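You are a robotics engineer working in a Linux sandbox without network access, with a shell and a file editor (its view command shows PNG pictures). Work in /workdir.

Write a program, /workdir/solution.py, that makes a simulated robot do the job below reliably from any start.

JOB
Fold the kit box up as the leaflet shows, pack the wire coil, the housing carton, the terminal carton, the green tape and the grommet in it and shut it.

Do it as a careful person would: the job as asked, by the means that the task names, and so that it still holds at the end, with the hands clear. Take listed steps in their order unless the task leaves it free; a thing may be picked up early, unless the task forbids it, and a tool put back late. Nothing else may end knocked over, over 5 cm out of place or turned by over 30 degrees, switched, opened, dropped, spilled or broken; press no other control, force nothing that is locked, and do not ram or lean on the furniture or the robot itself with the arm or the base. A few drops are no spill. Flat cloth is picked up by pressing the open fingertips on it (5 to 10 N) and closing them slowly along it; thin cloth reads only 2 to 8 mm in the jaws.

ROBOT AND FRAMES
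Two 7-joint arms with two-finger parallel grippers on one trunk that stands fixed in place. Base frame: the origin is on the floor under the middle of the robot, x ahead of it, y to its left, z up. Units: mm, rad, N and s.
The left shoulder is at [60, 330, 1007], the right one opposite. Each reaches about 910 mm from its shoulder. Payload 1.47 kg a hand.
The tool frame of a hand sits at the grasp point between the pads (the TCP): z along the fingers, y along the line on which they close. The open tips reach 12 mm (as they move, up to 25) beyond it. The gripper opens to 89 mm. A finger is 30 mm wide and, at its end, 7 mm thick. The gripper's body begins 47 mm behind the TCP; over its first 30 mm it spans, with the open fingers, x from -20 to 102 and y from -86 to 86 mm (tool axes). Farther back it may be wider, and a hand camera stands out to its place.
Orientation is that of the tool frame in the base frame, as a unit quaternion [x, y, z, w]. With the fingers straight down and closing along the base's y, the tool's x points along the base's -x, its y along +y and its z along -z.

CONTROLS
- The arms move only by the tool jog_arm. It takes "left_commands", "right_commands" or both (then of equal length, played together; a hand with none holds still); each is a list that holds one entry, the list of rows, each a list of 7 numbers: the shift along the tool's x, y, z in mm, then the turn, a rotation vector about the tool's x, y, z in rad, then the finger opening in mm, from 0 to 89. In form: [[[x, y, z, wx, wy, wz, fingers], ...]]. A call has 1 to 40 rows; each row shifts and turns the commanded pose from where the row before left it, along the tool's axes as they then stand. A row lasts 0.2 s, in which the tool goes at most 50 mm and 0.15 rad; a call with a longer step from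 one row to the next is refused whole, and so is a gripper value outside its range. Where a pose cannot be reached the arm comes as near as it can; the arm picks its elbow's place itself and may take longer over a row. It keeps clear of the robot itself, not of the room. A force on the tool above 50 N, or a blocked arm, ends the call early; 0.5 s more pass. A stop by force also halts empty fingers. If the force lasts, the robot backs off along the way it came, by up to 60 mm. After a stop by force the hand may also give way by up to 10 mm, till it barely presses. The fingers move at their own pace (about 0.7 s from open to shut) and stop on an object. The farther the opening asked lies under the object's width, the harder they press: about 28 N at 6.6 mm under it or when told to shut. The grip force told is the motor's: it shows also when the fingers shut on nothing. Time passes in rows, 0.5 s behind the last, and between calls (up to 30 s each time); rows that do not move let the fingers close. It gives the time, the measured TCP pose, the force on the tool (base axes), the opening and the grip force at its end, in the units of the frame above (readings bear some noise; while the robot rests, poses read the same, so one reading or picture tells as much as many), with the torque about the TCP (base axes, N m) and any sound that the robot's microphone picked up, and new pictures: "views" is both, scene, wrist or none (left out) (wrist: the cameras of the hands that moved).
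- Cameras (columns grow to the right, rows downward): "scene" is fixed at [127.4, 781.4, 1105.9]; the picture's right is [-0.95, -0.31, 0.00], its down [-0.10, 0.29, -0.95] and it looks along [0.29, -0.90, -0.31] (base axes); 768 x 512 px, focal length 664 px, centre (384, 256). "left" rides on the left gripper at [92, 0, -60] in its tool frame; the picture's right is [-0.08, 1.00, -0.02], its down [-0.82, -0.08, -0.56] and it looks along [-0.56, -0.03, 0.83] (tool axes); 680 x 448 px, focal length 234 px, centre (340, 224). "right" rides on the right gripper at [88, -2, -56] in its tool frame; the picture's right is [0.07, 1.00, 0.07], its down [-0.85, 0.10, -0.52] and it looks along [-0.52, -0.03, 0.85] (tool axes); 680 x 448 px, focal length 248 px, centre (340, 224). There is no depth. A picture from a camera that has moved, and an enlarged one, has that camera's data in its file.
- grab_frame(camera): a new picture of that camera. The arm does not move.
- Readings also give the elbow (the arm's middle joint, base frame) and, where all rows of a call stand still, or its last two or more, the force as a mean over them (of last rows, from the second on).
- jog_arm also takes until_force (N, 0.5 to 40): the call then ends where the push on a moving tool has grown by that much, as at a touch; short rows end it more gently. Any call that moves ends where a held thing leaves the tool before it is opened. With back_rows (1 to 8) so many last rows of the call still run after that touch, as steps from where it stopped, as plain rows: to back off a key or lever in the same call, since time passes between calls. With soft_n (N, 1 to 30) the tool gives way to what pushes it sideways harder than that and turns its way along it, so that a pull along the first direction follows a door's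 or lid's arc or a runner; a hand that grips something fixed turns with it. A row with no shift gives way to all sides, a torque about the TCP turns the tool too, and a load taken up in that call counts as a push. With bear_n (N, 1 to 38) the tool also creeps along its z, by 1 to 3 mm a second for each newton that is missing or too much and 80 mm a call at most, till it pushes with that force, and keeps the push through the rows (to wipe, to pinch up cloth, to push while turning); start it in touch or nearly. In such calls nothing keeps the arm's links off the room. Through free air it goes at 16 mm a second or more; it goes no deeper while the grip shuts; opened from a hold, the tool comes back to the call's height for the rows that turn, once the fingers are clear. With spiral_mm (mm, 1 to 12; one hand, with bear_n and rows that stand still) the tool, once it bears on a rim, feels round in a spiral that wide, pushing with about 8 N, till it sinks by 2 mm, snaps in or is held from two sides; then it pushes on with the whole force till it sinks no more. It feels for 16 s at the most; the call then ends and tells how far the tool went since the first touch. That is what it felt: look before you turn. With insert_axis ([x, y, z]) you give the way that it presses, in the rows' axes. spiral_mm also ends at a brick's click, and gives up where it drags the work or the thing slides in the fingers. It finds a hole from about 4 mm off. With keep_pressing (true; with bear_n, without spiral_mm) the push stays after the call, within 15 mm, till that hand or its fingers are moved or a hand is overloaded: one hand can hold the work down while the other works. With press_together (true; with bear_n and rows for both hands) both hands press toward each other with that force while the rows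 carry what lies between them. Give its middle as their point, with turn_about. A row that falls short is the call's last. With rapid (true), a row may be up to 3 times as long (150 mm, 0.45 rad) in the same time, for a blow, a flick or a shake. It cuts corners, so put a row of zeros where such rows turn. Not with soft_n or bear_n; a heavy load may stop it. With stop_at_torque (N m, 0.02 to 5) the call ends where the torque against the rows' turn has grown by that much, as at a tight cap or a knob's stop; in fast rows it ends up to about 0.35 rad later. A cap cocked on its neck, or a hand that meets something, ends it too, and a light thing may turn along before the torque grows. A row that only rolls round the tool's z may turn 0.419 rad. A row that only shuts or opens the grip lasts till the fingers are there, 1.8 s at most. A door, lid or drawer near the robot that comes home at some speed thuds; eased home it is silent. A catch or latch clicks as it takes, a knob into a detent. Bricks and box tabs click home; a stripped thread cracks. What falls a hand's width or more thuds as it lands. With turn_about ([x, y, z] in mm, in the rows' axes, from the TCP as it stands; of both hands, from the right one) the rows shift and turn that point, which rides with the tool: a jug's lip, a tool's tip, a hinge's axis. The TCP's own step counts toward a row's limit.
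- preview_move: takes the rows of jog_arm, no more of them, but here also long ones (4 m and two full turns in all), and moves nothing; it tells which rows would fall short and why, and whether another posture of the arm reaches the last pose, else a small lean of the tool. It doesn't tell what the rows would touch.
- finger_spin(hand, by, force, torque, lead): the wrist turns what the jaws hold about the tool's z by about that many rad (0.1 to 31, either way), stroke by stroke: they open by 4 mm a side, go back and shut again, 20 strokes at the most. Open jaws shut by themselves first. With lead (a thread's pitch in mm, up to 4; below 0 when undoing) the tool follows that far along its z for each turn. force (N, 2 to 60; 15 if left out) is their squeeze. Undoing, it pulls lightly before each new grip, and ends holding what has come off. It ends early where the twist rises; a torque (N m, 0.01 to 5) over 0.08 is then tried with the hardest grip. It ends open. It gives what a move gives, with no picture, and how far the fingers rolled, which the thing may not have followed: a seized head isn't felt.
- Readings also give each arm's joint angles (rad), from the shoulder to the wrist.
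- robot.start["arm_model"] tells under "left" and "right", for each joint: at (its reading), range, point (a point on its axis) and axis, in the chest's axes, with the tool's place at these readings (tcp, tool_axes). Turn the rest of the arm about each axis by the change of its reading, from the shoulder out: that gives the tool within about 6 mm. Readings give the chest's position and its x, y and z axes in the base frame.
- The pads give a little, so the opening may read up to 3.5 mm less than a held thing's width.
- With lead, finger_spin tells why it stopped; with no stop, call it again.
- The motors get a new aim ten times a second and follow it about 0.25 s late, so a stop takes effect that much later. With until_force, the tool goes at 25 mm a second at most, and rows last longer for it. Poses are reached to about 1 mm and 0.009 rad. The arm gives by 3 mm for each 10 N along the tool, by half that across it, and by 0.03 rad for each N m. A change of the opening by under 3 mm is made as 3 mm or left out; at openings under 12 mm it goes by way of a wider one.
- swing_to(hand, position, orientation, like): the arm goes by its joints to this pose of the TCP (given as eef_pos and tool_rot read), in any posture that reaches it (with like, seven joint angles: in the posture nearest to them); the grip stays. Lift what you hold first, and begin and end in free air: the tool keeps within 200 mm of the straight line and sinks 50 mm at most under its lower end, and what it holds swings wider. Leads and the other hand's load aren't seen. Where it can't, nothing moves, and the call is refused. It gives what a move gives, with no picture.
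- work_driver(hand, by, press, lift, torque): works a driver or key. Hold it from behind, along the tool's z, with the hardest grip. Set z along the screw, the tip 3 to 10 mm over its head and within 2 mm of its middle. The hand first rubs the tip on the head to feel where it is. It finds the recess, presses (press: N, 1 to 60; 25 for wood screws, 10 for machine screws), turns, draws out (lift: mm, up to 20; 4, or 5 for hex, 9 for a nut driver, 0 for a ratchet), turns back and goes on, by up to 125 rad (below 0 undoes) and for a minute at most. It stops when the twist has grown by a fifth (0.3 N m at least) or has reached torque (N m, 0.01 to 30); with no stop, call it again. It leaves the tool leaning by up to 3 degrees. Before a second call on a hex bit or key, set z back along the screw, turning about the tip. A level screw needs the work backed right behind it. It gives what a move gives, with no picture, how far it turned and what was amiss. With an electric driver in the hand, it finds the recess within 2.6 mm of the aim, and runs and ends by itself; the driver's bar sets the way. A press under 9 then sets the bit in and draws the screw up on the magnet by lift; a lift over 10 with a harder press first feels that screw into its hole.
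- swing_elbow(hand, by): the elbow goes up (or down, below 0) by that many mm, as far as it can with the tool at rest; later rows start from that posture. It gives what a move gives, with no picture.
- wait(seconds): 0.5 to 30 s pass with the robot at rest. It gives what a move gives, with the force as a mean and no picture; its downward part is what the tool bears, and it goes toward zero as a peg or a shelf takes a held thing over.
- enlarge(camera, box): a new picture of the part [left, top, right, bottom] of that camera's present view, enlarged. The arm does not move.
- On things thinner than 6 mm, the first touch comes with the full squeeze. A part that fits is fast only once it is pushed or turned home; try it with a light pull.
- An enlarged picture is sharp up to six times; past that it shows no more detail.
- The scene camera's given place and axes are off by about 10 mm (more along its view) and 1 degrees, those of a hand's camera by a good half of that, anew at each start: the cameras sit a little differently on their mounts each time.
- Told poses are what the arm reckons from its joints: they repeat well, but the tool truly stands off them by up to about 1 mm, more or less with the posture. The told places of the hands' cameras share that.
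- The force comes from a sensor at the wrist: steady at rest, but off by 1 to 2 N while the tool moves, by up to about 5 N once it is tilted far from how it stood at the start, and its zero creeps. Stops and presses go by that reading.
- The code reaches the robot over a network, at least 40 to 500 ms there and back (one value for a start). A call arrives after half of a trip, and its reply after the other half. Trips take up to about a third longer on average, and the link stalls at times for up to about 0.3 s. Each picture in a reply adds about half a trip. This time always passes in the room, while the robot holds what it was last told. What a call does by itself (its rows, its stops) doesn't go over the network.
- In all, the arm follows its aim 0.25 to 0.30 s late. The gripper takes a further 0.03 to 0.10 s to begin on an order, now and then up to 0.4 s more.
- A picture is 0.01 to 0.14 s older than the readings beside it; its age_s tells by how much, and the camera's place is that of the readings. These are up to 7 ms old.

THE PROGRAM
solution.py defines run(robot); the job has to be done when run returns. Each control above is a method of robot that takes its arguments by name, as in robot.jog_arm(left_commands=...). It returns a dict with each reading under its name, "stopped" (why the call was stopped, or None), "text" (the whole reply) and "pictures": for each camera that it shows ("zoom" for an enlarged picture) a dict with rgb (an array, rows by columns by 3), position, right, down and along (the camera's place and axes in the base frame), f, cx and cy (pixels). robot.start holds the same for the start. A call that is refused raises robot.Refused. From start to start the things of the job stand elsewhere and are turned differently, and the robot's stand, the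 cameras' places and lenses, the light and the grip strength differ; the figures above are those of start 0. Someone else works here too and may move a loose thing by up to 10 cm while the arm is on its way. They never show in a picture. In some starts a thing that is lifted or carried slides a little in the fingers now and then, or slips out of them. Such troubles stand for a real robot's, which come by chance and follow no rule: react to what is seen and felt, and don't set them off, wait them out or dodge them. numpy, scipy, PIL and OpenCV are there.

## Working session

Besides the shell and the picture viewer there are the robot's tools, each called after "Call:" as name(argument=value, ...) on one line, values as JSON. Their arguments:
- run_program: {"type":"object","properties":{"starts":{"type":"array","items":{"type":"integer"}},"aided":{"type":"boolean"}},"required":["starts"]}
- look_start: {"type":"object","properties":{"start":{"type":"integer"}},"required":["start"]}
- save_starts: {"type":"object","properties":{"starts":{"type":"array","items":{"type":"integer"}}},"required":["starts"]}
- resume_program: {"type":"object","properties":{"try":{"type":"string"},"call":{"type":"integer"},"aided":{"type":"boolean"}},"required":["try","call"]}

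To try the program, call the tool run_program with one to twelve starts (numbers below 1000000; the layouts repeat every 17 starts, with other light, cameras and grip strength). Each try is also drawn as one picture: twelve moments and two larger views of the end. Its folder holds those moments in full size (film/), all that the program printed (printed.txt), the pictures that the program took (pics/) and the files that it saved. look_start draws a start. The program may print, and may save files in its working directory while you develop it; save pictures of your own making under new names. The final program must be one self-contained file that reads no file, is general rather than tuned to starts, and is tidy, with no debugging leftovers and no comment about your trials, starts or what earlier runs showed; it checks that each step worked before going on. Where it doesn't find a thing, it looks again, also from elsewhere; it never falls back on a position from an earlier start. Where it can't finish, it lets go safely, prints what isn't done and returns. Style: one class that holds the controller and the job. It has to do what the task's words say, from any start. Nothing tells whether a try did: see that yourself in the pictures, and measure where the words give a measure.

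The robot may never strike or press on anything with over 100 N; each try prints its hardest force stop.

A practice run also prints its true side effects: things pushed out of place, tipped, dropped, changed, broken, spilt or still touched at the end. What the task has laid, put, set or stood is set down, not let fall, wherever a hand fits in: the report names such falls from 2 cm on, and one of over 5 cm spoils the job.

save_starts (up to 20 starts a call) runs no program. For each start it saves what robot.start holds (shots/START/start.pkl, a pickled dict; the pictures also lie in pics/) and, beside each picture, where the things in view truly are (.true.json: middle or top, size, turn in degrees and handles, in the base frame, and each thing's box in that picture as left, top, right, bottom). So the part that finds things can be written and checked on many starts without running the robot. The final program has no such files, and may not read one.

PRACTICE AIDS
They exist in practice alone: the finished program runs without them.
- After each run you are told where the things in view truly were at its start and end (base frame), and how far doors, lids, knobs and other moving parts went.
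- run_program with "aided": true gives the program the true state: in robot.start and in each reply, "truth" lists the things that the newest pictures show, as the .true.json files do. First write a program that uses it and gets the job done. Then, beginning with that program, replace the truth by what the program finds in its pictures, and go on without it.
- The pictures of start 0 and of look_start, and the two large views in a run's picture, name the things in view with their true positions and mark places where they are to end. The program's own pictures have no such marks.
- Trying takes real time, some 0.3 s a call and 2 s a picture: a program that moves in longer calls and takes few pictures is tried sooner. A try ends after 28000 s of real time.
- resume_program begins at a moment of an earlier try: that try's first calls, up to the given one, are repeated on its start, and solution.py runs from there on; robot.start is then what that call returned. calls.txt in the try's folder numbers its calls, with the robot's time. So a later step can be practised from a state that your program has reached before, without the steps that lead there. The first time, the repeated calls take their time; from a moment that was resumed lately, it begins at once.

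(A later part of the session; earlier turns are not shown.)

```bash
cd /workdir && cat src/10_head.py src/12_things.py src/20_math.py src/22_pictures.py
```

```text
"""Folds the kit box as its leaflet shows, packs the five parts in it and shuts it.

Box frame: the origin lies on the table under the middle of the box's floor, v points to the
lid, u to the side wall that is farther from the robot, z up. The hand on the lid's side is the
"rear" hand, the other the "front" hand. Lengths are in mm, forces in N, angles in degrees.
"""
import contextlib
import itertools
import re
from collections import namedtuple

import cv2
import numpy as np
from scipy import ndimage, optimize
from scipy.spatial.transform import Rotation

X, Y, Z = U, V, _ = np.eye(3)
HANDS = ('left', 'right')
SIDE = {'left': 1, 'right': -1}
OTHER = {'left': 'right', 'right': 'left'}
OPEN = 89
REACH = 690
ARM, WRIST_BEHIND, WRIST_ASIDE = 624, 247, 76
HAND_CORNERS = [(0, 86, -45), (112, 35, -80), (-57, 30, -100), (0, 55, -200)]

# One waypoint of a hand: TCP, tool axes, finger opening, longest row. None keeps what was.
Aim = namedtuple('Aim', 'p R gap step', defaults=(None,) * 4)
STAY = Aim()

# The blank: card thickness, creases and half of its outline, in the box frame.
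CARD = 2.8
SIDE_CREASE, SIDE_EDGE, EAR_CREASE, WING_CREASE = 91.6, 142.7, 93.2, 86.8
FRONT_EDGE, FRONT_WALL, BACK_CREASE, FLAP_CREASE = -203, -93.5, 96.5, 330.3
RIM = 52.7
HALF_BLANK = [(0, -203), (33, -203), (35, -206.5), (65, -206.5), (67, -203), (85.7, -203), (89, -156),
              (89, -152.7), (130.6, -152.7), (140.8, -132.5), (140.8, -94), (142.7, -92), (142.7, 92),
              (140.8, 94), (140.8, 132.5), (130.6, 152.7), (92, 152.7), (113, 171), (130, 199.5),
              (130, 307), (88, 323.6), (82.2, 331), (70.5, 373.3), (0, 373.3)]
HALF_TRAY = [(0, -98.3), (92.2, -98.3), (92.2, 90)]
# The walls of the folded box, and the wings and the flap of its open lid: half width, first v, last v.
WALLS, LID = (91, -93, 92), (88, 92, 330)

# The parts: colour, rough size, the heights of their widest outline and of the fingertips that take
# them, and their place in the box as (u, v, heading of the hand's camera while they are set down).
Part = namedtuple('Part', 'colour size widest grip_height slot')
PARTS = {'wire coil': Part('red', (79, 77, 17), 9, 2, (38, -38, 45)),
         'housing carton': Part('white', (70, 48, 30), 30, 6, (44, 47, 90)),
         'terminal carton': Part('yellow', (62, 42, 26), 26, 6, (-45, -48, 0)),
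         'green tape': Part('green', (54, 54, 19), 19, 3, (-38, 11, 67)),
         'grommet': Part('black', (41, 41, 26), 6, 2, (-22, 64, 94))}

# What shows of the box from above: points of its edge on the table, their outward directions, its height there.
Outline = namedtuple('Outline', 'points outward height')
# An edge of the blank: a point of it, the directions outward and along it, and that of the lifting hand's camera.
Edge = namedtuple('Edge', 'point out along camera')
# A part as a picture shows it: how doubtful that is, its foot's middle, its outline's size and heading.
Sighting = namedtuple('Sighting', 'doubt middle size angle')
# A way to take a part: its merit, the room left, whether it fits into the box, the place on the table,
# the tool axes, the opening, the part's width, and how much the fingers open to let go.
Grip = namedtuple('Grip', 'worth room fits spot R gap width play')

CELL = 5
GRID = np.stack(np.meshgrid(np.arange(0, 1100, CELL), np.arange(-950, 950, CELL), 0., indexing='ij'), -1)[:, :, 0]


def insist(failure, step, *arguments, tries=3):
    """Repeats a step until it tells that it worked."""
    if not any(step(*arguments) for _ in range(tries)):
        raise RuntimeError(failure)


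def unit(v):
    return np.asarray(v, float) / np.linalg.norm(v)


def turn(axis, angle):
    return Rotation.from_rotvec(unit(axis) * np.radians(angle)).as_matrix()


def cos(angle):
    return np.cos(np.radians(angle))


def sin(angle):
    return np.sin(np.radians(angle))


def heading(v):
    return np.degrees(np.arctan2(v[1], v[0]))


def level(angle):
    """The horizontal direction with this heading."""
    return X * cos(angle) + Y * sin(angle)


def wrap(angle, period=360):
    return (angle + period / 2) % period - period / 2


def axes(fingers, camera):
    """Tool axes with the fingers along one direction and the camera toward another."""
    z = unit(fingers)
    x = unit(camera - z * (camera @ z))
    return np.column_stack([x, np.cross(z, x), z])


def upright(camera, toward=X, lean=0):
    """Tool axes with the fingers down and the wrist leaning toward a direction."""
    return axes(-Z * cos(lean) - toward * sin(lean), camera)


DOWN, SCOOP, SLANTED = upright(U), upright(U, V, 45), upright(-V, V, 45)


def tip_length(gap):
    """How far the fingertips reach beyond the TCP at this opening."""
    return np.interp(gap, [0, 20, 45, 60, 75, 89], [24, 25, 23.5, 21.3, 17.5, 12.2])


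def forward(arm, q):
    """TCP, tool axes and Jacobian (mm and rad for each rad) of an arm at joint angles q."""
    R, t, points, spindles = np.eye(3), np.zeros(3), [], []
    turns = Rotation.from_rotvec(arm['axis'] * (q - arm['at'])[:, None]).as_matrix()
    for M, point, axis in zip(turns, arm['point'], arm['axis']):
        points.append(R @ point + t)
        spindles.append(R @ axis)
        t, R = t + R @ (point - M @ point), R @ M
    tcp = R @ arm['tcp'] + t
    return tcp, R @ arm['tool_axes'], np.hstack([np.cross(spindles, tcp - points), spindles]).T


def inverse(arm, q, p, R, rounds=4):
    """Joint angles near q for a pose; the wrist's roll is left without limits."""
    q = np.array(q, float)
    scale = np.array([300., 300, 300, 1, 1, 1])
    for _ in range(rounds):
        tcp, tool, J = forward(arm, q)
        J = J / scale[:, None]
        error = np.r_[p - tcp, Rotation.from_matrix(R @ tool.T).as_rotvec()] / scale
        change = J.T @ np.linalg.solve(J @ J.T + 1e-3 * np.eye(6), error)
        q += change / max(1, abs(change).max() / .4)
    return q


def lid_point(angle, u, v, inward=0):
    """Where a point of the flat lid is in the box frame once the back wall has turned by this angle."""
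    return V * BACK_CREASE + Z * CARD / 2 + turn(U, angle) @ [u, v - BACK_CREASE, inward]


def tilted(angle, point):
    """Where a point of the box is once the box is lifted by its front wall and tilted by this angle."""
    return V * FRONT_WALL + Z * angle * .6 + turn(U, angle) @ (point - V * FRONT_WALL)


def slab_distance(points, half_width, first, last):
    """The level distance of box frame points from a rectangle that lies along v; below zero inside."""
    d = np.stack([abs(points[..., 0]) - half_width, abs(points[..., 1] - (first + last) / 2) - (last - first) / 2])
    return np.hypot(*np.maximum(d, 0)) + np.minimum(d.max(0), 0)


def flat_distance(points):
    """The level distance of box frame points from the flat blank."""
    return np.min([slab_distance(points, *slab) for slab in ((143, -153, 153), (88, -207, 373), (130, 175, 315))], 0)


def outline_of(half, height):
    """The outline through these corners and their mirror images."""
    corners = np.array([(u, v, 0) for u, v in half])
    points, outward = [], []
    for a, b in zip(corners, corners[1:]):
        n = int(np.linalg.norm(b - a) / 5)
        points += [a + (b - a) * (i + .5) / n for i in range(n)]
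        outward += [unit(np.cross(b - a, Z))] * n
    return Outline(*(np.vstack([rows, np.multiply(rows, [-1, 1, 1])]) for rows in (points, outward)), height)


BLANK, TRAY = outline_of(HALF_BLANK, CARD), outline_of(HALF_TRAY, RIM)


def project(view, points):
    """Columns and rows of base frame points in a picture."""
    d = (points - view['eye']) @ view['axes']
    return view['centre'] + view['f'] * d[..., :2] / np.maximum(d[..., 2:], 1)


def unproject(view, pixels, z):
    """The points at this height that the pixels show."""
    rays = np.c_[(pixels - view['centre']) / view['f'], np.ones(len(pixels))] @ view['axes'].T
    return view['eye'] + rays * (z - view['eye'][2]) / np.minimum(rays[:, 2:], -1e-3)


def corrected(view, error):
    """The view under these errors of the camera's mount, its lens and the joints, in multiples of the usual."""
    sag = view['jacobian'] @ error[7:] * .0007
    by_arm, by_mount = Rotation.from_rotvec([sag[3:], error[3:6] * .01]).as_matrix()
    return dict(view, eye=view['eye'] + sag[:3] + view['axes'] @ error[:3] * 5, f=view['f'] * (1 + error[6] * .012),
                axes=by_arm @ view['axes'] @ by_mount)


def sample(image, pixels):
    """The values of an image at these pixels; NaN outside it."""
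    flat = np.float32(pixels).reshape(-1, pixels.shape[-2], 2)
    values = cv2.remap(np.float32(image), flat, None, cv2.INTER_LINEAR, borderValue=(np.nan,) * 4)
    return values.reshape(pixels.shape[:-1] + image.shape[2:])


def look_up(chart, points):
    """The values of a map of the room at base frame points."""
    cells = (points[..., :2] - GRID[0, 0, :2]) / CELL
    return ndimage.map_coordinates(chart, np.moveaxis(cells, -1, 0), order=1, mode='nearest')


def morph(mask, operation, size):
    kernel = cv2.getStructuringElement(cv2.MORPH_ELLIPSE, (int(size) | 1,) * 2)
    return cv2.morphologyEx(np.uint8(mask), operation, kernel) > 0


def depth_in(mask):
    """How far each cell of the map lies inside the mask; below zero outside it."""
    return (ndimage.distance_transform_edt(mask) - ndimage.distance_transform_edt(~mask)) * CELL


def near_edge(mask):
    """The straight line, x over y, that bounds a region of the map toward the robot."""
    columns = np.flatnonzero(mask.sum(0) > 20)
    x, y = GRID[mask.argmax(0)[columns], columns, :2].T
    lines = [np.polyfit(y[[i, k]], x[[i, k]], 1) for i, k in itertools.combinations(range(0, len(x), 6), 2)]
    return max(lines, key=lambda line: np.sum(abs(np.polyval(line, y) - x) < 6) - np.sum(np.polyval(line, y) > x + 15))


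def unhidden(view):
    """The picture with NaN where the hands may be."""
    mask = np.zeros(view['rgb'].shape[:2], np.uint8)
    for hand, (tcp, R, gap) in view['hands'].items():
        tip, blocks = tip_length(gap), [[(-25, 25), (-55, 55), (-70, -42)]]
        for side in (1, -1):
            blocks += [[(-20, 20), (side * (gap / 2 - 6), side * (gap / 2 + 19)), (tip - 50, tip + 7)],
                       [(-20, 20), (side * (gap / 2 - 10), side * 90), (-50, tip - 38)]]
        if hand != view['hand']:
            blocks += [[(-60, 115), (-55, 55), (-125, -45)], [(-70, 70), (-70, 70), (-300, -120)]]
        for block in blocks:
            corners = tcp + np.array(list(itertools.product(*block))) @ R.T
            corners = corners[(corners - view['eye']) @ view['axes'][:, 2] > 10]
            if len(corners) > 2:
                cv2.fillConvexPoly(mask, cv2.convexHull(np.int32(project(view, corners))), 1)
    return np.where(mask[..., None], np.float32('nan'), cv2.GaussianBlur(np.float32(view['rgb']), (0, 0), .7))


def search_outline(views, z, outline):
    """The rough place and turn at which an outline best matches brown-to-green edges."""
    slopes = np.zeros(GRID.shape[:2] + (2,), np.float32)
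    for view in views:
        red, green, _ = np.moveaxis(sample(view['clear'], project(view, GRID + Z * (z + outline.height))), -1, 0)
        slope = np.nan_to_num(np.dstack(np.gradient(ndimage.gaussian_filter(np.log((green + 20) / (red + 20)), 1.2))))
        slopes += slope / (np.linalg.norm(slope, axis=-1, keepdims=True) + .05)
    half = 80
    slopes, best = np.pad(slopes, ((half, half), (half, half), (0, 0))), (0, None, None)
    for yaw in range(-90, 270, 2):
        R, stencil = turn(Z, yaw)[:2], np.zeros((2 * half + 1, 2 * half + 1, 2), np.float32)
        stencil[tuple(np.int32(np.rint(R @ outline.points.T / CELL)) + half)] = outline.outward @ R.T
        _, score, _, (column, row) = cv2.minMaxLoc(cv2.matchTemplate(slopes, stencil, cv2.TM_CCORR))
        if score >= best[0]:
            best = score, GRID[row, column] + Z * z, yaw
    return best[1:]


def card_edges(view, points, normals, reach):
    """Where card gives way to table near each point: pixels, their normals, and which were found."""
    pixels = project(view, points)
    across = (project(view, points + np.cross(Z, normals)) - pixels)[:, ::-1] * [-1, 1]
    across /= np.linalg.norm(across, axis=1, keepdims=True) + 1e-9
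    steps = np.arange(-reach - 4, reach + 4.1, .5)
    red, green, _ = np.moveaxis(sample(view['clear'], pixels[:, None] + across[:, None] * steps[:, None]), -1, 0)
    redness = np.nan_to_num((red - green) / (np.mean(red + green, axis=1, keepdims=True) + 10))
    drop = -ndimage.gaussian_filter1d(redness, 2, axis=1, order=1)
    each, peak = np.arange(len(points)), 8 + drop[:, 8:-8].argmax(1)
    before, top, after = (drop[each, peak + k] for k in (-1, 0, 1))
    shift = (before - after) / (2 * (before - 2 * top + after) - 1e-9)
    found = (top > .008) & (abs(shift) < 1)
    return pixels + across * (steps[peak] + shift.clip(-1, 1) / 2)[:, None], across, found


def tints(view, table_points):
    """Redness, blueness and lightness of each pixel, as log ratios to the table top, or shaded card, round it."""
    def around(mask):
        sums = cv2.blur(cv2.blur(np.dstack([np.nan_to_num(tint) * mask, mask]), (61, 61)), (61, 61))
        return sums[..., :3] / (sums[..., 3:] + .02)

    red, green, blue = np.moveaxis(np.log(view['clear'] + 8), -1, 0)
    tint = np.dstack([red - green, blue - green, green])
    tint -= np.nanmedian(sample(tint, project(view, table_points)), 0)
    bare = (abs(tint) < [.1, .1, .5]).all(-1, keepdims=True)
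    card = (abs(tint - [.42, -.25, -.7]) < [.17, .28, .8]).all(-1, keepdims=True)
    return tint - np.where(bare | [True, True, False], around(bare), around(bare | card))


def colours(tint, card):
    """A mask for each colour of the job; card is the tint of the blank."""
    red, blue, light = np.moveaxis(tint, -1, 0)
    grey = red - blue < .6 * (card[0] - card[1])
    return {'table': (np.hypot(red, blue) < .07) & (abs(light + .15) < .4),
            'floor': (red < .05) & (blue < .2),
            'card': (abs(red - card[0]) < card[0] / 2) & (abs(blue - card[1] + .03) < .15) & (abs(light + .6) < 1.2),
            'red': red > .72,
            'white': (light > .22) & grey & (red > -.05),
            'yellow': (blue < card[1] - .16) & (red > .08) & (red < .65) & (light > -.35),
            'green': (red < -.14) & (blue < .03),
            'black': (light < -.5) & grey & (red > -.1) & (blue > -.08)}


def sightings(view, name, z):
    """The blobs of a view that look like this part lying on a table of this height."""
    part, masks = PARTS[name], view['colours']
    scale = view['f'] / (view['eye'][2] - z)
    carton = part.colour in ('white', 'yellow')
    mask = masks['white'] | masks['yellow'] if carton else masks[part.colour]
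    mask = morph(morph(mask, cv2.MORPH_CLOSE, (20 if part.colour == 'red' else 5) * scale + 1), cv2.MORPH_OPEN, 3)
    for contour in cv2.findContours(np.uint8(mask), cv2.RETR_LIST, cv2.CHAIN_APPROX_NONE)[0]:
        hull = cv2.convexHull(contour)
        rim = np.float32(unproject(view, hull[:, 0], z + part.widest)[:, :2])
        middle, size, angle = cv2.minAreaRect(rim)
        if size[0] < size[1]:
            size, angle = size[::-1], angle + 90
        middle = np.array([*middle, z])
        slant = np.linalg.norm((middle - view['eye'])[:2]) / (view['eye'][2] - z)
        if not (.7 * part.size[1] < size[0] < 1.2 * part.size[0] + 30 * slant and size[1] > .7 * part.size[2]):
            continue
        inside = cv2.fillConvexPoly(np.zeros(mask.shape, np.uint8), hull, 1) > 0
        ring = morph(inside, cv2.MORPH_DILATE, 8 + 16 * scale) & ~morph(inside, cv2.MORPH_DILATE, 4 + 6 * scale)
        alone = (masks['table'] | masks['card'])[ring].mean()
        cut_off = np.isnan(np.pad(view['clear'][1:-1, 1:-1, 0], 1, constant_values=np.nan)[ring]).any()
        if cut_off or alone < .5 or mask[inside].mean() < .35:
            continue
        if carton and (masks['yellow'][inside].mean() > .02) != (part.colour == 'yellow'):
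            continue
        odd = abs(np.log(np.divide(size, part.size[:2]))).sum()
        yield Sighting(slant + 2 * (1 - alone) + 2 * odd, middle, size, angle)
```

```bash
cd /workdir && cat src/30_motion.py src/40_sight.py
```

```text
class KitBoxJob:
    def __init__(self, robot):
        self.robot = robot
        self.now = dict(robot.start)
        self.gap = dict.fromkeys(HANDS, OPEN)
        self.sent, self.arm, self.mount, self.press_axis = {}, {}, {}, {}
        self.lens_error = {hand: np.zeros(14) for hand in HANDS}
        chest = np.array(robot.start['chest position'])
        for hand in HANDS:
            self.sync(hand)
            arm = {key: np.array(value, float) for key, value in robot.start['arm_model'][hand].items()}
            arm.update(point=arm['point'] + chest, tcp=arm['tcp'] + chest, tool_axes=arm['tool_axes'].T)
            self.arm[hand] = arm
            self.mount[hand] = self.tool(hand).T @ (robot.start['pictures'][hand]['position'] - self.tcp(hand))
        self.set_pose([0, 0, 740], Y)
        self.outline = BLANK
        self.inland = self.room = np.full(GRID.shape[:2], 1000.)
        self.bare = self.card_tint = None
        self.parts, self.folded = {}, False

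    # ------------------------------------------------------------------ readings

    def tcp(self, hand):
        return np.array(self.now[hand + '_eef_pos'], float)

    def tool(self, hand):
        return Rotation.from_quat(self.now[hand + '_tool_rot']).as_matrix()

    def width(self, hand):
        return self.now[hand + '_gripper_width']

    def force(self, hand):
        return np.array(self.now[hand + '_ft_force'], float)

    def torque(self, hand):
        return np.array(self.now[hand + '_ft_torque'], float)

    def joints(self, hand):
        return np.array(self.now[hand + '_joint angles'], float)

    def shoulder(self, hand):
        return self.arm[hand]['point'][0]

    def side(self, hand):
        """The direction along v, in the box frame, toward this hand's own side."""
        return V if hand == self.rear else -V

    def tip(self, hand):
        """The point between the fingertips, in the box frame."""
        return self.to_box(self.tcp(hand) + self.tool(hand)[:, 2] * tip_length(self.width(hand)))

    def to_base(self, points):
        return self.origin + np.asarray(points, float) @ self.frame.T

    def to_box(self, points):
        return (points - self.origin) @ self.frame

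    def jacobian(self, hand, point):
        """How a point that rides on the hand shifts and turns with each joint."""
        J = forward(self.arm[hand], self.joints(hand))[2]
        return np.vstack([J[:3] + np.cross(J[3:].T, point - self.tcp(hand)).T, J[3:]])

    def give(self, hand):
        """How far the fingertips yield to a force, in mm for each N."""
        R = self.tool(hand)
        J = self.jacobian(hand, self.tcp(hand) + R[:, 2] * tip_length(0))[:3]
        return J @ np.diag([1.1] * 4 + [1.5] * 3) @ J.T / 1e6 + R @ np.diag([.13, .13, .26]) @ R.T

    # ------------------------------------------------------------------ motion

    def sync(self, *hands):
        self.sent.update({hand: (self.tcp(hand), self.tool(hand)) for hand in hands})

    def aim(self, hand, tip, R=DOWN, gap=0, step=None, load=(0, 0, 0)):
        """The waypoint for fingertips that bear a load at this place with these tool axes, all in the box frame."""
        tip, R = self.to_base(tip), axes(self.frame @ R[:, 2], self.frame @ R[:, 0])
        return Aim(tip - R[:, 2] * tip_length(gap) - self.give(hand) @ self.frame @ load, R, gap, step)

    def eased(self, hand, p, R):
        """The pose, leaning about the fingertips toward the shoulder as far as the arm's length calls for."""
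        wrist = p - R[:, 2] * WRIST_BEHIND - self.shoulder(hand)
        spindle = np.cross(R[:, 2], wrist)
        excess = np.hypot(wrist @ R[:, 2], np.linalg.norm(spindle) - WRIST_ASIDE) - ARM
        leaning = turn(spindle, max(0, excess) / 4.2) @ R
        return p + (R - leaning)[:, 2] * tip_length(0), leaning

    def path(self, hand, aims, step, swing):
        """One pose for each row through the waypoints, rolling the way that the wrist allows."""
        (p, R), gap, q, poses = self.sent[hand], self.gap[hand], self.joints(hand), []
        arm = self.arm[hand]
        for aim in aims:
            goal, Q = p if aim.p is None else aim.p, R if aim.R is None else aim.R
            if aim.p is not None:
                goal, Q = self.eased(hand, goal, Q)
            gap = gap if aim.gap is None else aim.gap
            quat = Rotation.from_matrix(R.T @ Q).as_quat()
            roll = wrap(2 * np.degrees(np.arctan2(quat[2], quat[3])))
            lean = Rotation.from_matrix(R.T @ Q @ turn(Z, -roll)).as_rotvec()
            options = []
            for roll in (roll, roll - np.copysign(360, roll)):
                n = int(np.ceil(max(.5, np.linalg.norm(goal - p) / (aim.step or step),
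                                    np.hypot(np.linalg.norm(lean), np.radians(roll)) / swing)))
                leg = [Aim(p + (goal - p) * t, R @ Rotation.from_rotvec(lean * t).as_matrix() @ turn(Z, roll * t), gap)
                       for t in np.arange(1, n + 1) / n]
                end = q
                for pose in leg[2::3] + leg[-1:]:
                    end = inverse(arm, end, pose.p, pose.R, 3)
                options.append((abs(end[6]), leg, end))
                if abs(end[6]) < np.pi or n < 3:
                    break
            _, leg, q = min(options, key=lambda option: option[0])
            poses += leg
            p, R = goal, Q
        return poses

    def move_both(self, plans, step=45, swing=.14, **options):
        """Plays waypoints for one or both hands; tells whether they ran to their end.

        Card that springs off shut fingers ends a call like a lost load, so that stop is passed over.
        """
        paths = {hand: self.path(hand, aims, step, swing) for hand, aims in plans.items()}
        length, done = max(map(len, paths.values())), 0
        while done < length:
            rows = {}
            for hand, path in paths.items():
                part = (path + path[-1:] * (length - len(path)))[done:done + 36]
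                part = self.path(hand, part[:1], 49, .149) + part[1:]
                rows[hand + '_commands'] = [[
                    [*map(float, R.T @ (b.p - p)), *map(float, Rotation.from_matrix(R.T @ b.R).as_rotvec()),
                     float(np.clip(b.gap, 0, OPEN))] for (p, R, *_), b in zip([self.sent[hand]] + part, part)]]
                self.sent[hand], self.gap[hand] = part[-1][:2], part[-1].gap
            count = max(len(own) for own, in rows.values())
            for own, in rows.values():
                own += [[0] * 6 + own[-1][6:]] * (count - len(own))
            self.note(self.robot.jog_arm(**rows, **options))
            for hand in paths:
                lag = np.linalg.norm(self.tcp(hand) - self.sent[hand][0])
                if 'bear_n' in options:
                    self.sync(hand)
                elif lag > 6 + 1.2 * np.linalg.norm(self.force(hand)):
                    self.sync(hand)
                    self.now['stopped'] = f'the {hand} arm fell short by {lag:.0f} mm'
            let_go = re.search(r'row (\d+).*left the tool', self.now['stopped'] or '')
            if self.now['stopped'] and not let_go:
                return False
            done += int(let_go[1]) if let_go else 36
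        return True

    def note(self, reply):
        self.now.update({'heard': '', 'stopped': None, **reply})
        if self.now['stopped']:
            self.sync(*HANDS)

    def try_move(self, hand, *aims, **options):
        return self.move_both({hand: aims}, **options)

    def move(self, hand, *aims, **options):
        if not self.try_move(hand, *aims, **options):
            raise RuntimeError(f'a move was stopped: {self.now["stopped"]}')

    def wait(self, hand, seconds=.5):
        """Rests; returns the mean force on a hand, in the box frame."""
        self.note(self.robot.wait(seconds=seconds))
        return self.now.get(hand + '_mean force', self.force(hand)) @ self.frame

    def travel(self, hand, aim, height):
        """Goes up, across with the fingertips at least this high over the table, and down to the aim."""
        self.sync(hand)
        floor = [-np.inf, -np.inf, self.origin[2] + height + tip_length(0)]
        self.move(hand, Aim(np.maximum(self.tcp(hand), floor)), Aim(np.maximum(aim.p, floor), aim.R, aim.gap), aim)

    def touch(self, hand, depth, step=1.5, force=2):
        """Goes down by up to this depth; tells whether the hand met something."""
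        return not self.try_move(hand, Aim(self.sent[hand][0] - Z * depth), step=step, until_force=force)

    def park(self, *hands):
        """Puts the hands up beside the work, with the elbows over the shoulders."""
        for hand in hands:
            self.release(hand)
            place = np.array([480, 390 * SIDE[hand], self.origin[2] + 320])
            if np.linalg.norm(self.tcp(hand) - place) > 20:
                self.travel(hand, Aim(place, upright(X), OPEN), 220)
            q = self.joints(hand)
            if abs(q[2]) > .4:
                self.note(self.robot.swing_to(
                    hand=hand, position=self.now[hand + '_eef_pos'], orientation=self.now[hand + '_tool_rot'],
                    like=[float(angle) for angle in (q[0] + q[2], q[1], 0, q[3], 0, q[5], q[6])]))
                self.sync(hand)

    def reach(self, hand, points):
        return np.linalg.norm((points - self.shoulder(hand))[..., :2], axis=-1)

    def bearing(self, hand, point):
        return heading(point - self.shoulder(hand))

    def nearer(self, point):
        return min(HANDS, key=lambda hand: self.reach(hand, point))

    def within(self, hand, point, nearest, farthest):
        """The point, drawn along its bearing into a range of distances from the shoulder."""
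        reach = self.reach(hand, point)
        return point + level(self.bearing(hand, point)) * (np.clip(reach, nearest, farthest) - reach)


    # ------------------------------------------------------------------ sight

    def photo(self, hand):
        """A view from a hand's camera."""
        self.wait(hand)
        picture = self.robot.grab_frame(camera=hand)['pictures'][hand]
        eye = np.array(picture['position'], float)
        view = dict(hand=hand, rgb=picture['rgb'], eye=eye, f=picture['f'], jacobian=self.jacobian(hand, eye),
                    axes=np.column_stack([picture['right'], picture['down'], picture['along']]),
                    centre=np.array([picture['cx'], picture['cy']]) - .5,
                    hands={h: (self.tcp(h), self.tool(h), self.width(h)) for h in HANDS})
        view = corrected(view, self.lens_error[hand])
        return dict(view, clear=unhidden(view))

    def overhead(self, hand, eye, bearing, tilt):
        """The waypoint that puts a hand's camera at this place; at a tilt of 30 it looks straight down."""
        R = upright(level(bearing), level(bearing), -tilt)
        return Aim(eye - R @ self.mount[hand], R, OPEN)

    def look_down(self, hand, point, height=280):
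        """A view from right above a point of the table, or from a little beyond one that is near the shoulder."""
        eye = self.within(hand, point, np.interp(self.reach(hand, point), [380, 520], [430, 520]), 850) + Z * height
        tilt = np.interp(self.reach(hand, eye), [420, 560], [0, 30])
        self.travel(hand, self.overhead(hand, eye, self.bearing(hand, point), tilt), 175)
        return self.photo(hand)

    def set_pose(self, origin, to_lid):
        """Sets the box frame, with u pointing away from the robot."""
        across = np.cross(to_lid, Z)
        self.origin = np.array(origin, float)
        self.frame = np.column_stack([across * np.copysign(1, across[0]), to_lid, Z])
        self.rear, self.front = HANDS if to_lid[1] > 0 else HANDS[::-1]

    def fit_outline(self, views, reaches, trust):
        """Fits the box frame and the cameras' errors, smaller the more they are trusted, to the outline.

        Returns the share of the visible outline that matches in the worst view, and the errors.
        """
        origin, frame, outline = self.origin, self.frame, self.outline

        def model(x, view):
            view = corrected(view, x[3:].reshape(2, -1)[HANDS.index(view['hand'])])
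            R = turn(Z, x[2]) @ frame
            points, normals = origin + [*x[:2], 0] + outline.points @ R.T, outline.outward @ R.T
            points[:, 2] += outline.height * (np.sum((view['eye'] - points) * normals, 1) < 0)
            return view, points, normals

        def misses(x):
            return [np.sum((pixels - project(*model(x, view)[:2])) * across, 1)[found]
                    for view, (pixels, across, found) in zip(views, edges)]

        def costs(x):
            return np.r_[np.arcsinh(np.concatenate(misses(x)) / .4), x[:3] / 50, x[3:] * trust]

        x = np.zeros(31)
        for reach in reaches:
            edges = [card_edges(*model(x, view), reach) for view in views]
            x = optimize.least_squares(costs, x, max_nfev=20).x
        self.set_pose(origin + [*x[:2], 0], turn(Z, x[2]) @ frame[:, 1])
        due = [np.isfinite(sample(view['clear'], edge[0])[:, 0]).sum() for view, edge in zip(views, edges)]
        return min(np.sum(abs(miss) < 1.5) / max(n, 40) for miss, n in zip(misses(x), due)), x[3:].reshape(2, -1)

    def classify(self, view):
        """Adds the colour masks to a view."""
        points = self.to_base(BLANK.points + BLANK.outward * 15) if self.bare is None else self.bare
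        tint = tints(view, points[flat_distance(self.to_box(points)) > 5])
        if self.card_tint is None:
            self.card_tint = np.nanmedian(sample(tint, project(view, self.to_base(BLANK.points - BLANK.outward * 12))), 0)
        return dict(view, colours=colours(tint, self.card_tint))

    def chart(self, views):
        """Maps how far each place lies inside the table's edge, and how far from anything tall."""
        cells = GRID + Z * self.origin[2]

        def seen(mask_of):
            return np.any([morph(sample(mask_of(view), project(view, cells)) > .5, cv2.MORPH_OPEN, 3)
                           for view in views], 0)

        table = seen(lambda view: view['colours']['table'])
        known = (flat_distance(self.to_box(cells)) < 10) | (self.part_distance(cells) < 30)
        pieces, _ = ndimage.label(morph(table, cv2.MORPH_OPEN, 7) | known)
        table &= np.isin(pieces, pieces[known])
        before = GRID[..., 0] < np.polyval(near_edge(table), GRID[..., 1])
        hull = cv2.convexHull(np.int32(np.argwhere(table & ~before)[:, ::-1]))
        top = cv2.fillConvexPoly(np.zeros(table.shape, np.uint8), hull, 1) > 0
        walls = seen(lambda view: np.isfinite(view['clear'][..., 0])) & ~seen(lambda view: view['colours']['floor'])
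        tall = morph(np.where(top, ~(table | known), walls & ~before), cv2.MORPH_OPEN, 7)
        pieces, _ = ndimage.label(tall)
        self.inland = depth_in(top)
        self.room = depth_in(~np.isin(pieces, pieces[tall & (self.inland > -20)]))
        self.bare = cells[table & (self.inland > 15)][::7]

    def note_parts(self, views, names=PARTS, doubt=4, shift=np.inf):
        """Keeps the best sighting of each part, up to a distance from the last; returns the names of those not seen."""
        missing = []
        for name in names:
            found = [seen for view in views for seen in sightings(view, name, self.origin[2])
                     if seen.doubt < doubt and look_up(self.inland, seen.middle[None]) > -5
                     and np.linalg.norm(seen.middle - self.parts.get(name, seen).middle) < shift]
            if found:
                self.parts[name] = min(found, key=lambda seen: seen.doubt)
            else:
                missing.append(name)
        return missing

    def locate(self, hand, view):
        """Measures where the box lies now, with what is in it, if need be in a second view from higher up."""
        pose = self.origin, self.frame[:, 1]
        packed = {name: self.to_box(seen.middle) for name, seen in self.parts.items() if self.by_box(seen.middle)}
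        for attempt in range(3):
            if attempt == 2:
                view = self.look_down(hand, self.origin, 400)
            if attempt:
                origin, yaw = search_outline([view], self.origin[2], self.outline)
                self.set_pose(origin, level(yaw + 90))
            if self.fit_outline([view], (12, 6, 3, 2), trust=100)[0] > .7:
                for name, place in packed.items():
                    self.parts[name] = self.parts[name]._replace(middle=self.to_base(place))
                return
            self.set_pose(*pose)
        raise RuntimeError('the box is not to be seen')

    def wide_views(self):
        """Two views from each hand that cover the table."""
        views = []
        for x, y, tilt in ((560, 250, 0), (590, 290, 25)):
            self.move_both({hand: [self.overhead(hand, np.array([x, y * SIDE[hand], 1150 + 1.6 * tilt]), 0, tilt)]
                            for hand in HANDS})
            views += [self.photo(hand) for hand in HANDS]
        return views

    def survey(self):
        """Finds the blank, feels the table's height, calibrates the cameras and maps the table."""
        self.move_both({hand: [Aim(np.maximum(self.tcp(hand), [0, -np.inf, 1060]))] for hand in HANDS})
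        for _ in range(3):
            wide, close, heights = self.wide_views(), [], []
            origin, yaw = search_outline(wide, self.origin[2], self.outline)
            self.set_pose(origin, level(yaw + 90))
            self.park(*HANDS)
            for hand in HANDS:
                middle = self.within(hand, self.to_base([0, 85, 0]), 450, 620)
                bearing = self.bearing(hand, middle)
                self.travel(hand, Aim(self.within(hand, self.origin, 0, 660) + Z * 60, upright(level(bearing)), 0), 150)
                if not self.touch(hand, 70, step=3, force=3):
                    raise RuntimeError('the table was not felt')
                heights.append(self.tip(hand)[2] - CARD)
                for side in (bearing - 80, bearing + 80):
                    self.travel(hand, self.overhead(hand, middle + level(side) * 50 + Z * 300, side, 20), 100)
                    close.append(self.photo(hand))
                self.park(hand)
            self.origin[2] += np.mean(heights)
            match, errors = self.fit_outline(wide + close, (14, 9, 6, 4, 2), trust=2)
            if match > .6 and np.ptp(heights) < 2.5:
                break
        else:
            raise RuntimeError('the blank was not found')
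        self.lens_error = dict(zip(HANDS, errors))
        views = [self.classify(corrected(view, self.lens_error[view['hand']])) for view in close + wide]
        missing = self.note_parts(views)
        self.chart(views)
        for name in missing:
            views += self.seek(name)
            self.chart(views)

    def seek(self, name):
        """Looks over the table, piece by piece, until a part is seen; returns the views."""
        places = [np.array([x, y, self.origin[2]]) for y in (-400, 400, -130, 130) for x in (500, 700)]
        if name in self.parts:
            places.sort(key=lambda place: np.linalg.norm(place - self.parts[name].middle))
        views = []
        for place in places:
            hand = self.nearer(place)
            self.park(OTHER[hand])
            views.append(self.classify(self.look_down(hand, place, 420)))
            if not self.note_parts(views[-1:], [name]):
                return views
        raise RuntimeError(f'the {name} is not to be seen')
```

```bash
cd /workdir && cat src/50_handling.py src/60_layout.py
```

```text
    # ------------------------------------------------------------------ handling the parts

    def part_distance(self, points, but=None):
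        """The level distance of base frame points from the nearest part."""
        distance = np.full(points.shape[:-1], np.inf)
        for name, seen in self.parts.items():
            if name != but:
                local = (points - seen.middle) @ turn(Z, seen.angle)
                length, width = np.divide(seen.size, 2)
                distance = np.minimum(distance, slab_distance(local, length, -width, width) if 'carton' in name
                                      else np.linalg.norm(local[..., :2], axis=-1) - length)
        return distance

    def best_grip(self, hand, name, folded):
        """The grip with the most room round the hand, if the box is folded or flat. The coil is taken by its wall.

        Only an upright grip, across a carton, fits into the box; the others serve to bring a part into the open.
        """
        seen, grips = self.parts[name], []
        bearing = self.bearing(hand, seen.middle)
        oblong = seen.size[0] > 1.25 * seen.size[1] or 'carton' in name
        for skew, play, lean in itertools.product(range(0, 360, 90 if oblong else 15), (20, 10), (0, 20, -20)):
            angle, lengthwise = seen.angle + skew, oblong and skew % 180 > 0
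            size = seen.size[0 if lengthwise else 1]
            width, curve = (size * .22, 12) if name == 'wire coil' else (size, 0)
            spot = seen.middle + level(angle + 90) * np.linalg.det(self.frame) * (size - width) / 2
            R = self.eased(hand, spot + Z * 70, upright(level(angle), level(angle), lean))[1]
            gap = min(OPEN, width + curve + play)
            fingers = spot + np.array([(x, side * (gap / 2 + y), 0) for x in (-15, 0, 15) for y in (0, 13)
                                       for side in (1, -1)]) @ R.T
            body = spot + np.array([(x, side * y, z) for x, y, z in HAND_CORNERS for side in (1, -1)]) @ R.T
            low, high = self.part_distance(fingers, name).min(), look_up(self.room, body).min()
            if folded:
                high = min(high, 4 * slab_distance(self.to_box(body), 90, 240, 335).min().clip(-5))
                for fence in (WALLS, LID):
                    own_side = np.sign(slab_distance(self.to_box(seen.middle), *fence))
                    low = min(low, np.min(own_side * slab_distance(self.to_box(fingers), *fence)) - 3)
            room = min(low - 2, high / 8, gap - width - 6, 140 - abs(wrap(angle - bearing)))
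            fits = not lengthwise and -R[2, 2] > cos(4)
            worth = min(room, 8) + play / 5 + 3 * fits - abs(wrap(angle - bearing)) / 90 - abs(lean) / 20
            grips.append(Grip(worth - 60 * abs(R[2, 1]), room, fits, spot, R, gap, width, 8 + 1.5 * curve))
        return max(grips, key=lambda grip: grip.worth)

    def inspect(self, name):
        """Looks at a part from right above it, and at its neighbours; returns the hand that looked and its view."""
        for attempt in range(5):
            expected = self.parts[name].middle
            hand = self.nearer(expected)
            self.park(OTHER[hand])
            view = self.classify(self.look_down(hand, expected, 280 + 25 * attempt))
            self.note_parts([view], doubt=1, shift=120)
            missed = self.note_parts([view], [name])
            if missed:
                self.seek(name)
            if np.linalg.norm(self.parts[name].middle - expected) < 20 and (attempt or not missed):
                self.park(OTHER[hand])
                return hand, view
        raise RuntimeError(f'the {name} does not keep still')

    def by_box(self, point, margin=0):
        """Tells whether a place lies within this distance of the folded box's inside."""
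        return self.folded and slab_distance(self.to_box(point), *WALLS) < margin

    def footing(self, point):
        """The top of the table or of the card at this place."""
        return np.array([*point[:2], self.origin[2] + CARD * (flat_distance(self.to_box(point)) < 0)])

    def headroom(self, start, end):
        """The height that clears everything between two places."""
        way = self.to_box(np.linspace(start, end, 30))
        if not self.folded:
            return 45
        return np.max(np.interp(way[:, 1], [60, 230], [RIM + 14, 110]) * (slab_distance(way, 90, -95, 315) < 70),
                      initial=45)

    def take(self, hand, name, grip):
        """Closes the hand on a part; returns the TCP's place from the part's foot, or None at a miss."""
        foot = self.footing(self.parts[name].middle)
        clearance = PARTS[name].grip_height + 15 * abs(grip.R[2, 0]) + grip.width / 2 * abs(grip.R[2, 1])
        tcp = np.array([*grip.spot[:2], foot[2] + clearance]) - grip.R[:, 2] * tip_length(grip.width)
        boxed = self.by_box(foot, 40)
        above = 75 if boxed else 36
        self.travel(hand, Aim(tcp + Z * above, grip.R, grip.gap), self.headroom(self.tcp(hand), tcp) + 40)
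        if self.touch(hand, above, step=5, force=4):
            self.move(hand, Aim(self.tcp(hand) + Z * 1.5))
            if self.tcp(hand)[2] > tcp[2] + (36 if boxed else 8):
                return None
        for squeeze in (4, 7.5, 11):
            self.move(hand, Aim(gap=grip.width - squeeze), STAY)
            if self.holds(hand, 11):
                break
        return self.sent[hand][0] - foot if self.holds(hand) and abs(self.width(hand) - grip.width) < 10 else None

    def holds(self, hand, force=5):
        return self.now[hand + '_grip_force'] > force

    def set_down(self, hand, tcp, R):
        """Carries what the hand holds to a pose and lowers it; tells whether it came to stand there."""
        self.sync(hand)
        start = self.tcp(hand)
        floor = [-np.inf, -np.inf, tcp[2] + self.headroom(start, tcp)]
        self.move(hand, Aim(np.maximum(start, floor)), Aim(np.maximum(tcp, floor), R), step=30)
        for shift in (0, 6, -6, 12, -12):
            self.move(hand, Aim(tcp + R[:, 0] * shift + Z * 62, R))
            if not self.holds(hand):
                return False
            if not self.touch(hand, 56, step=5, force=3):
                self.touch(hand, self.tip(hand)[2] + 2, force=2.5)
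            if self.tcp(hand)[2] < tcp[2] + 12:
                return self.holds(hand)
            self.move(hand, Aim(self.tcp(hand) + Z * 8))
        return False

    def transfer(self, hand, name, grip, middle, angle):
        """Takes a part and sets it down with its middle at this place, turned by this angle; tells whether that worked."""
        seen, change = self.parts[name], turn(Z, angle)
        held = self.take(hand, name, grip)
        done = held is not None and self.set_down(hand, self.footing(middle) + change @ held, change @ grip.R)
        if done:
            self.parts[name] = seen._replace(middle=middle, angle=seen.angle + angle)
        elif held is not None and self.holds(hand):
            self.set_down(hand, self.footing(seen.middle) + held, grip.R)
        self.sync(hand)
        self.move(hand, Aim(gap=self.width(hand) + grip.play), STAY)
        self.move(hand, Aim(self.tcp(hand) + Z * 65), step=20)
        return done

    # ------------------------------------------------------------------ making room

    def swept_distance(self, points, origin, frame):
        """How far points are from the blank on its way to a pose, and from the fingers that lift its edges there."""
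        angle = wrap(heading(frame[:, 1]) - heading(self.frame[:, 1]))
        local = (points - origin) @ frame
        distances = [slab_distance(local, 185, -50, 70), slab_distance(local, 45, -245, 0)]
        for t in np.linspace(0, 1, 7):
            between = self.origin + (origin - self.origin) * t
            distances.append(flat_distance((points - between) @ turn(Z, angle * t) @ self.frame))
        return np.min(distances, 0)

    def in_the_way(self, origin, frame):
        distances = self.swept_distance(np.array([seen.middle for seen in self.parts.values()]), origin, frame)
        return [name for name, distance in zip(self.parts, distances) if distance < self.parts[name].size[0] / 2 + 10]

    def strain(self, origins, frame):
        """How much these poses lack table under the box, room for the hands and reach."""
        def at(*points):
            return origins[:, None] + np.array([(u, v, 0) for u, v in points]) @ frame.T

        lacks = [(3, 22 - look_up(self.inland, at((-92, -97), (-92, 97), (-40, -215), (-20, 330)))),
                 (3, 45 - look_up(self.room, at((195, -30), (195, 15), (195, 60), (160, -150), (160, 150), (100, 250),
                                                (0, -300), (60, 400), (40, 500), (20, 600), (0, 650)))),
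                 (.1, 110 - look_up(self.room, at(*[(170, v) for v in range(-200, 501, 70)], (0, 620)))),
                 (2, np.minimum(*(self.reach(hand, at((165, 10))) for hand in HANDS)) + 10 - REACH),
                 (.3, self.reach(self.front, at((140, -130), (50, 50))) - REACH),
                 (.3, self.reach(self.rear, at((140, 130), (50, -50))) - REACH),
                 (.3, 330 - self.reach(self.front, at((-165, 10), (0, -225)))),
                 (.3, 380 - self.reach(self.rear, at((0, 450), (0, 600))))]
        return sum(weight * lack.max(1).clip(0) for weight, lack in lacks)

    def work_pose(self):
        """The nearest pose of the blank in which both hands can do every fold."""
        origins = self.origin + np.array(list(itertools.product(range(-150, 151, 10), range(-300, 301, 15), [0])))
        skew = wrap(heading(self.frame[:, 1]) - 90, 180)
        options = []
        for angle in range(-100, 101, 4):
            if abs(skew + angle) < 22:
                frame = turn(Z, angle) @ self.frame
                shift = np.linalg.norm(origins - self.origin, axis=1) + 3 * abs(angle)
                cost = self.strain(origins, frame) + shift / 25 + 8 * (shift > 0) + max(0, abs(skew + angle) - 10)
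                options += [(cost[i] + 5 * len(self.in_the_way(origins[i], frame)), origins[i], frame)
                            for i in np.argsort(cost)[:40]]
        return min(options, key=lambda option: option[0])[1:]

    def free_spot(self, hand, name, origin, frame):
        """A place near a part where it is easy to take and clear of the box and of its way to this pose."""
        seen = self.parts[name]
        cells, radius = GRID + Z * self.origin[2], seen.size[0] / 2
        reach = self.reach(hand, cells)
        # Each distance, with what is wished for and what is needed.
        demands = [(self.inland - radius, 25, 0), (self.room, 120, 60), (reach, 370, 290),
                   (reach, REACH - 20, REACH + 70), (self.part_distance(cells, name) - radius, 40, 15),
                   (self.swept_distance(cells, origin, frame) - radius, 25, 17),
                   (slab_distance((cells - origin) @ frame, *LID), 110, 40)]
        lack = np.max([(wish - distance) / (wish - need) for distance, wish, need in demands], 0)
        cost = 600 * lack.clip(0) + np.linalg.norm(cells - seen.middle, axis=-1)
        return cells[np.unravel_index(cost.argmin(), cost.shape)]

    def set_aside(self, name, origin, frame):
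        hand, _ = self.inspect(name)
        self.transfer(hand, name, self.best_grip(hand, name, self.folded), self.free_spot(hand, name, origin, frame), 0)

    def drag(self, origin, frame):
        """Slides the blank to a pose, with a fingertip on each of its far ears."""
        def fingers(z, step=None):
            plans = {}
            for hand in HANDS:
                side = self.side(hand)
                aim = self.aim(hand, 113 * U + 120 * side + Z * z, upright(U, side, 15))
                p, R = self.eased(hand, aim.p, aim.R)
                plans[hand] = [Aim(p + Z * 15 * abs(R[2, 0]), R, 0, step)]
            return plans

        for hand in (self.front, self.rear):
            self.travel(hand, *fingers(25)[hand], 110)
        self.move_both(fingers(CARD + 3, 10))
        self.move_both(dict.fromkeys(HANDS, [STAY] * 3), bear_n=10)
        start, to_lid = self.origin, self.frame[:, 1]
        angle = wrap(heading(frame[:, 1]) - heading(to_lid))
        plans = {hand: [] for hand in HANDS}
        for t in np.linspace(0, 1, 8):
            self.set_pose(start + (origin - start) * t, turn(Z, angle * t) @ to_lid)
            for hand, aims in fingers(CARD - 3, 10).items():
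                plans[hand] += aims
        self.move_both(plans, bear_n=10)
        self.move_both({hand: [Aim(self.tcp(hand) + Z * 110)] for hand in HANDS}, step=20)

    def measure(self, hand):
        """Locates the box from above; returns the view."""
        self.park(OTHER[hand])
        view = self.look_down(hand, self.to_base(V * (0 if self.folded else 60)))
        self.locate(hand, view)
        return view

    def lay_out(self):
        """Moves parts aside and slides the blank to where it can be folded."""
        origin, frame = self.work_pose()
        for attempt in range(14):
            blocking = self.in_the_way(origin, frame)
            if blocking:
                self.set_aside(blocking[0], origin, frame)
                continue
            self.measure(self.front)
            near = np.linalg.norm(self.origin - origin) < 25 and self.frame[:, 1] @ frame[:, 1] > cos(4)
            easy = self.strain(self.origin[None], self.frame) < self.strain(origin[None], frame) + 8 + 3 * attempt
            if near and easy and not self.in_the_way(self.origin, self.frame):
                break
            if not self.in_the_way(origin, frame):
                self.drag(origin, frame)
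        else:
            raise RuntimeError('the blank could not be brought into reach')
        for name in PARTS:
            if self.best_grip(self.nearer(self.parts[name].middle), name, folded=True).room < 3:
                self.set_aside(name, self.origin, self.frame)
```

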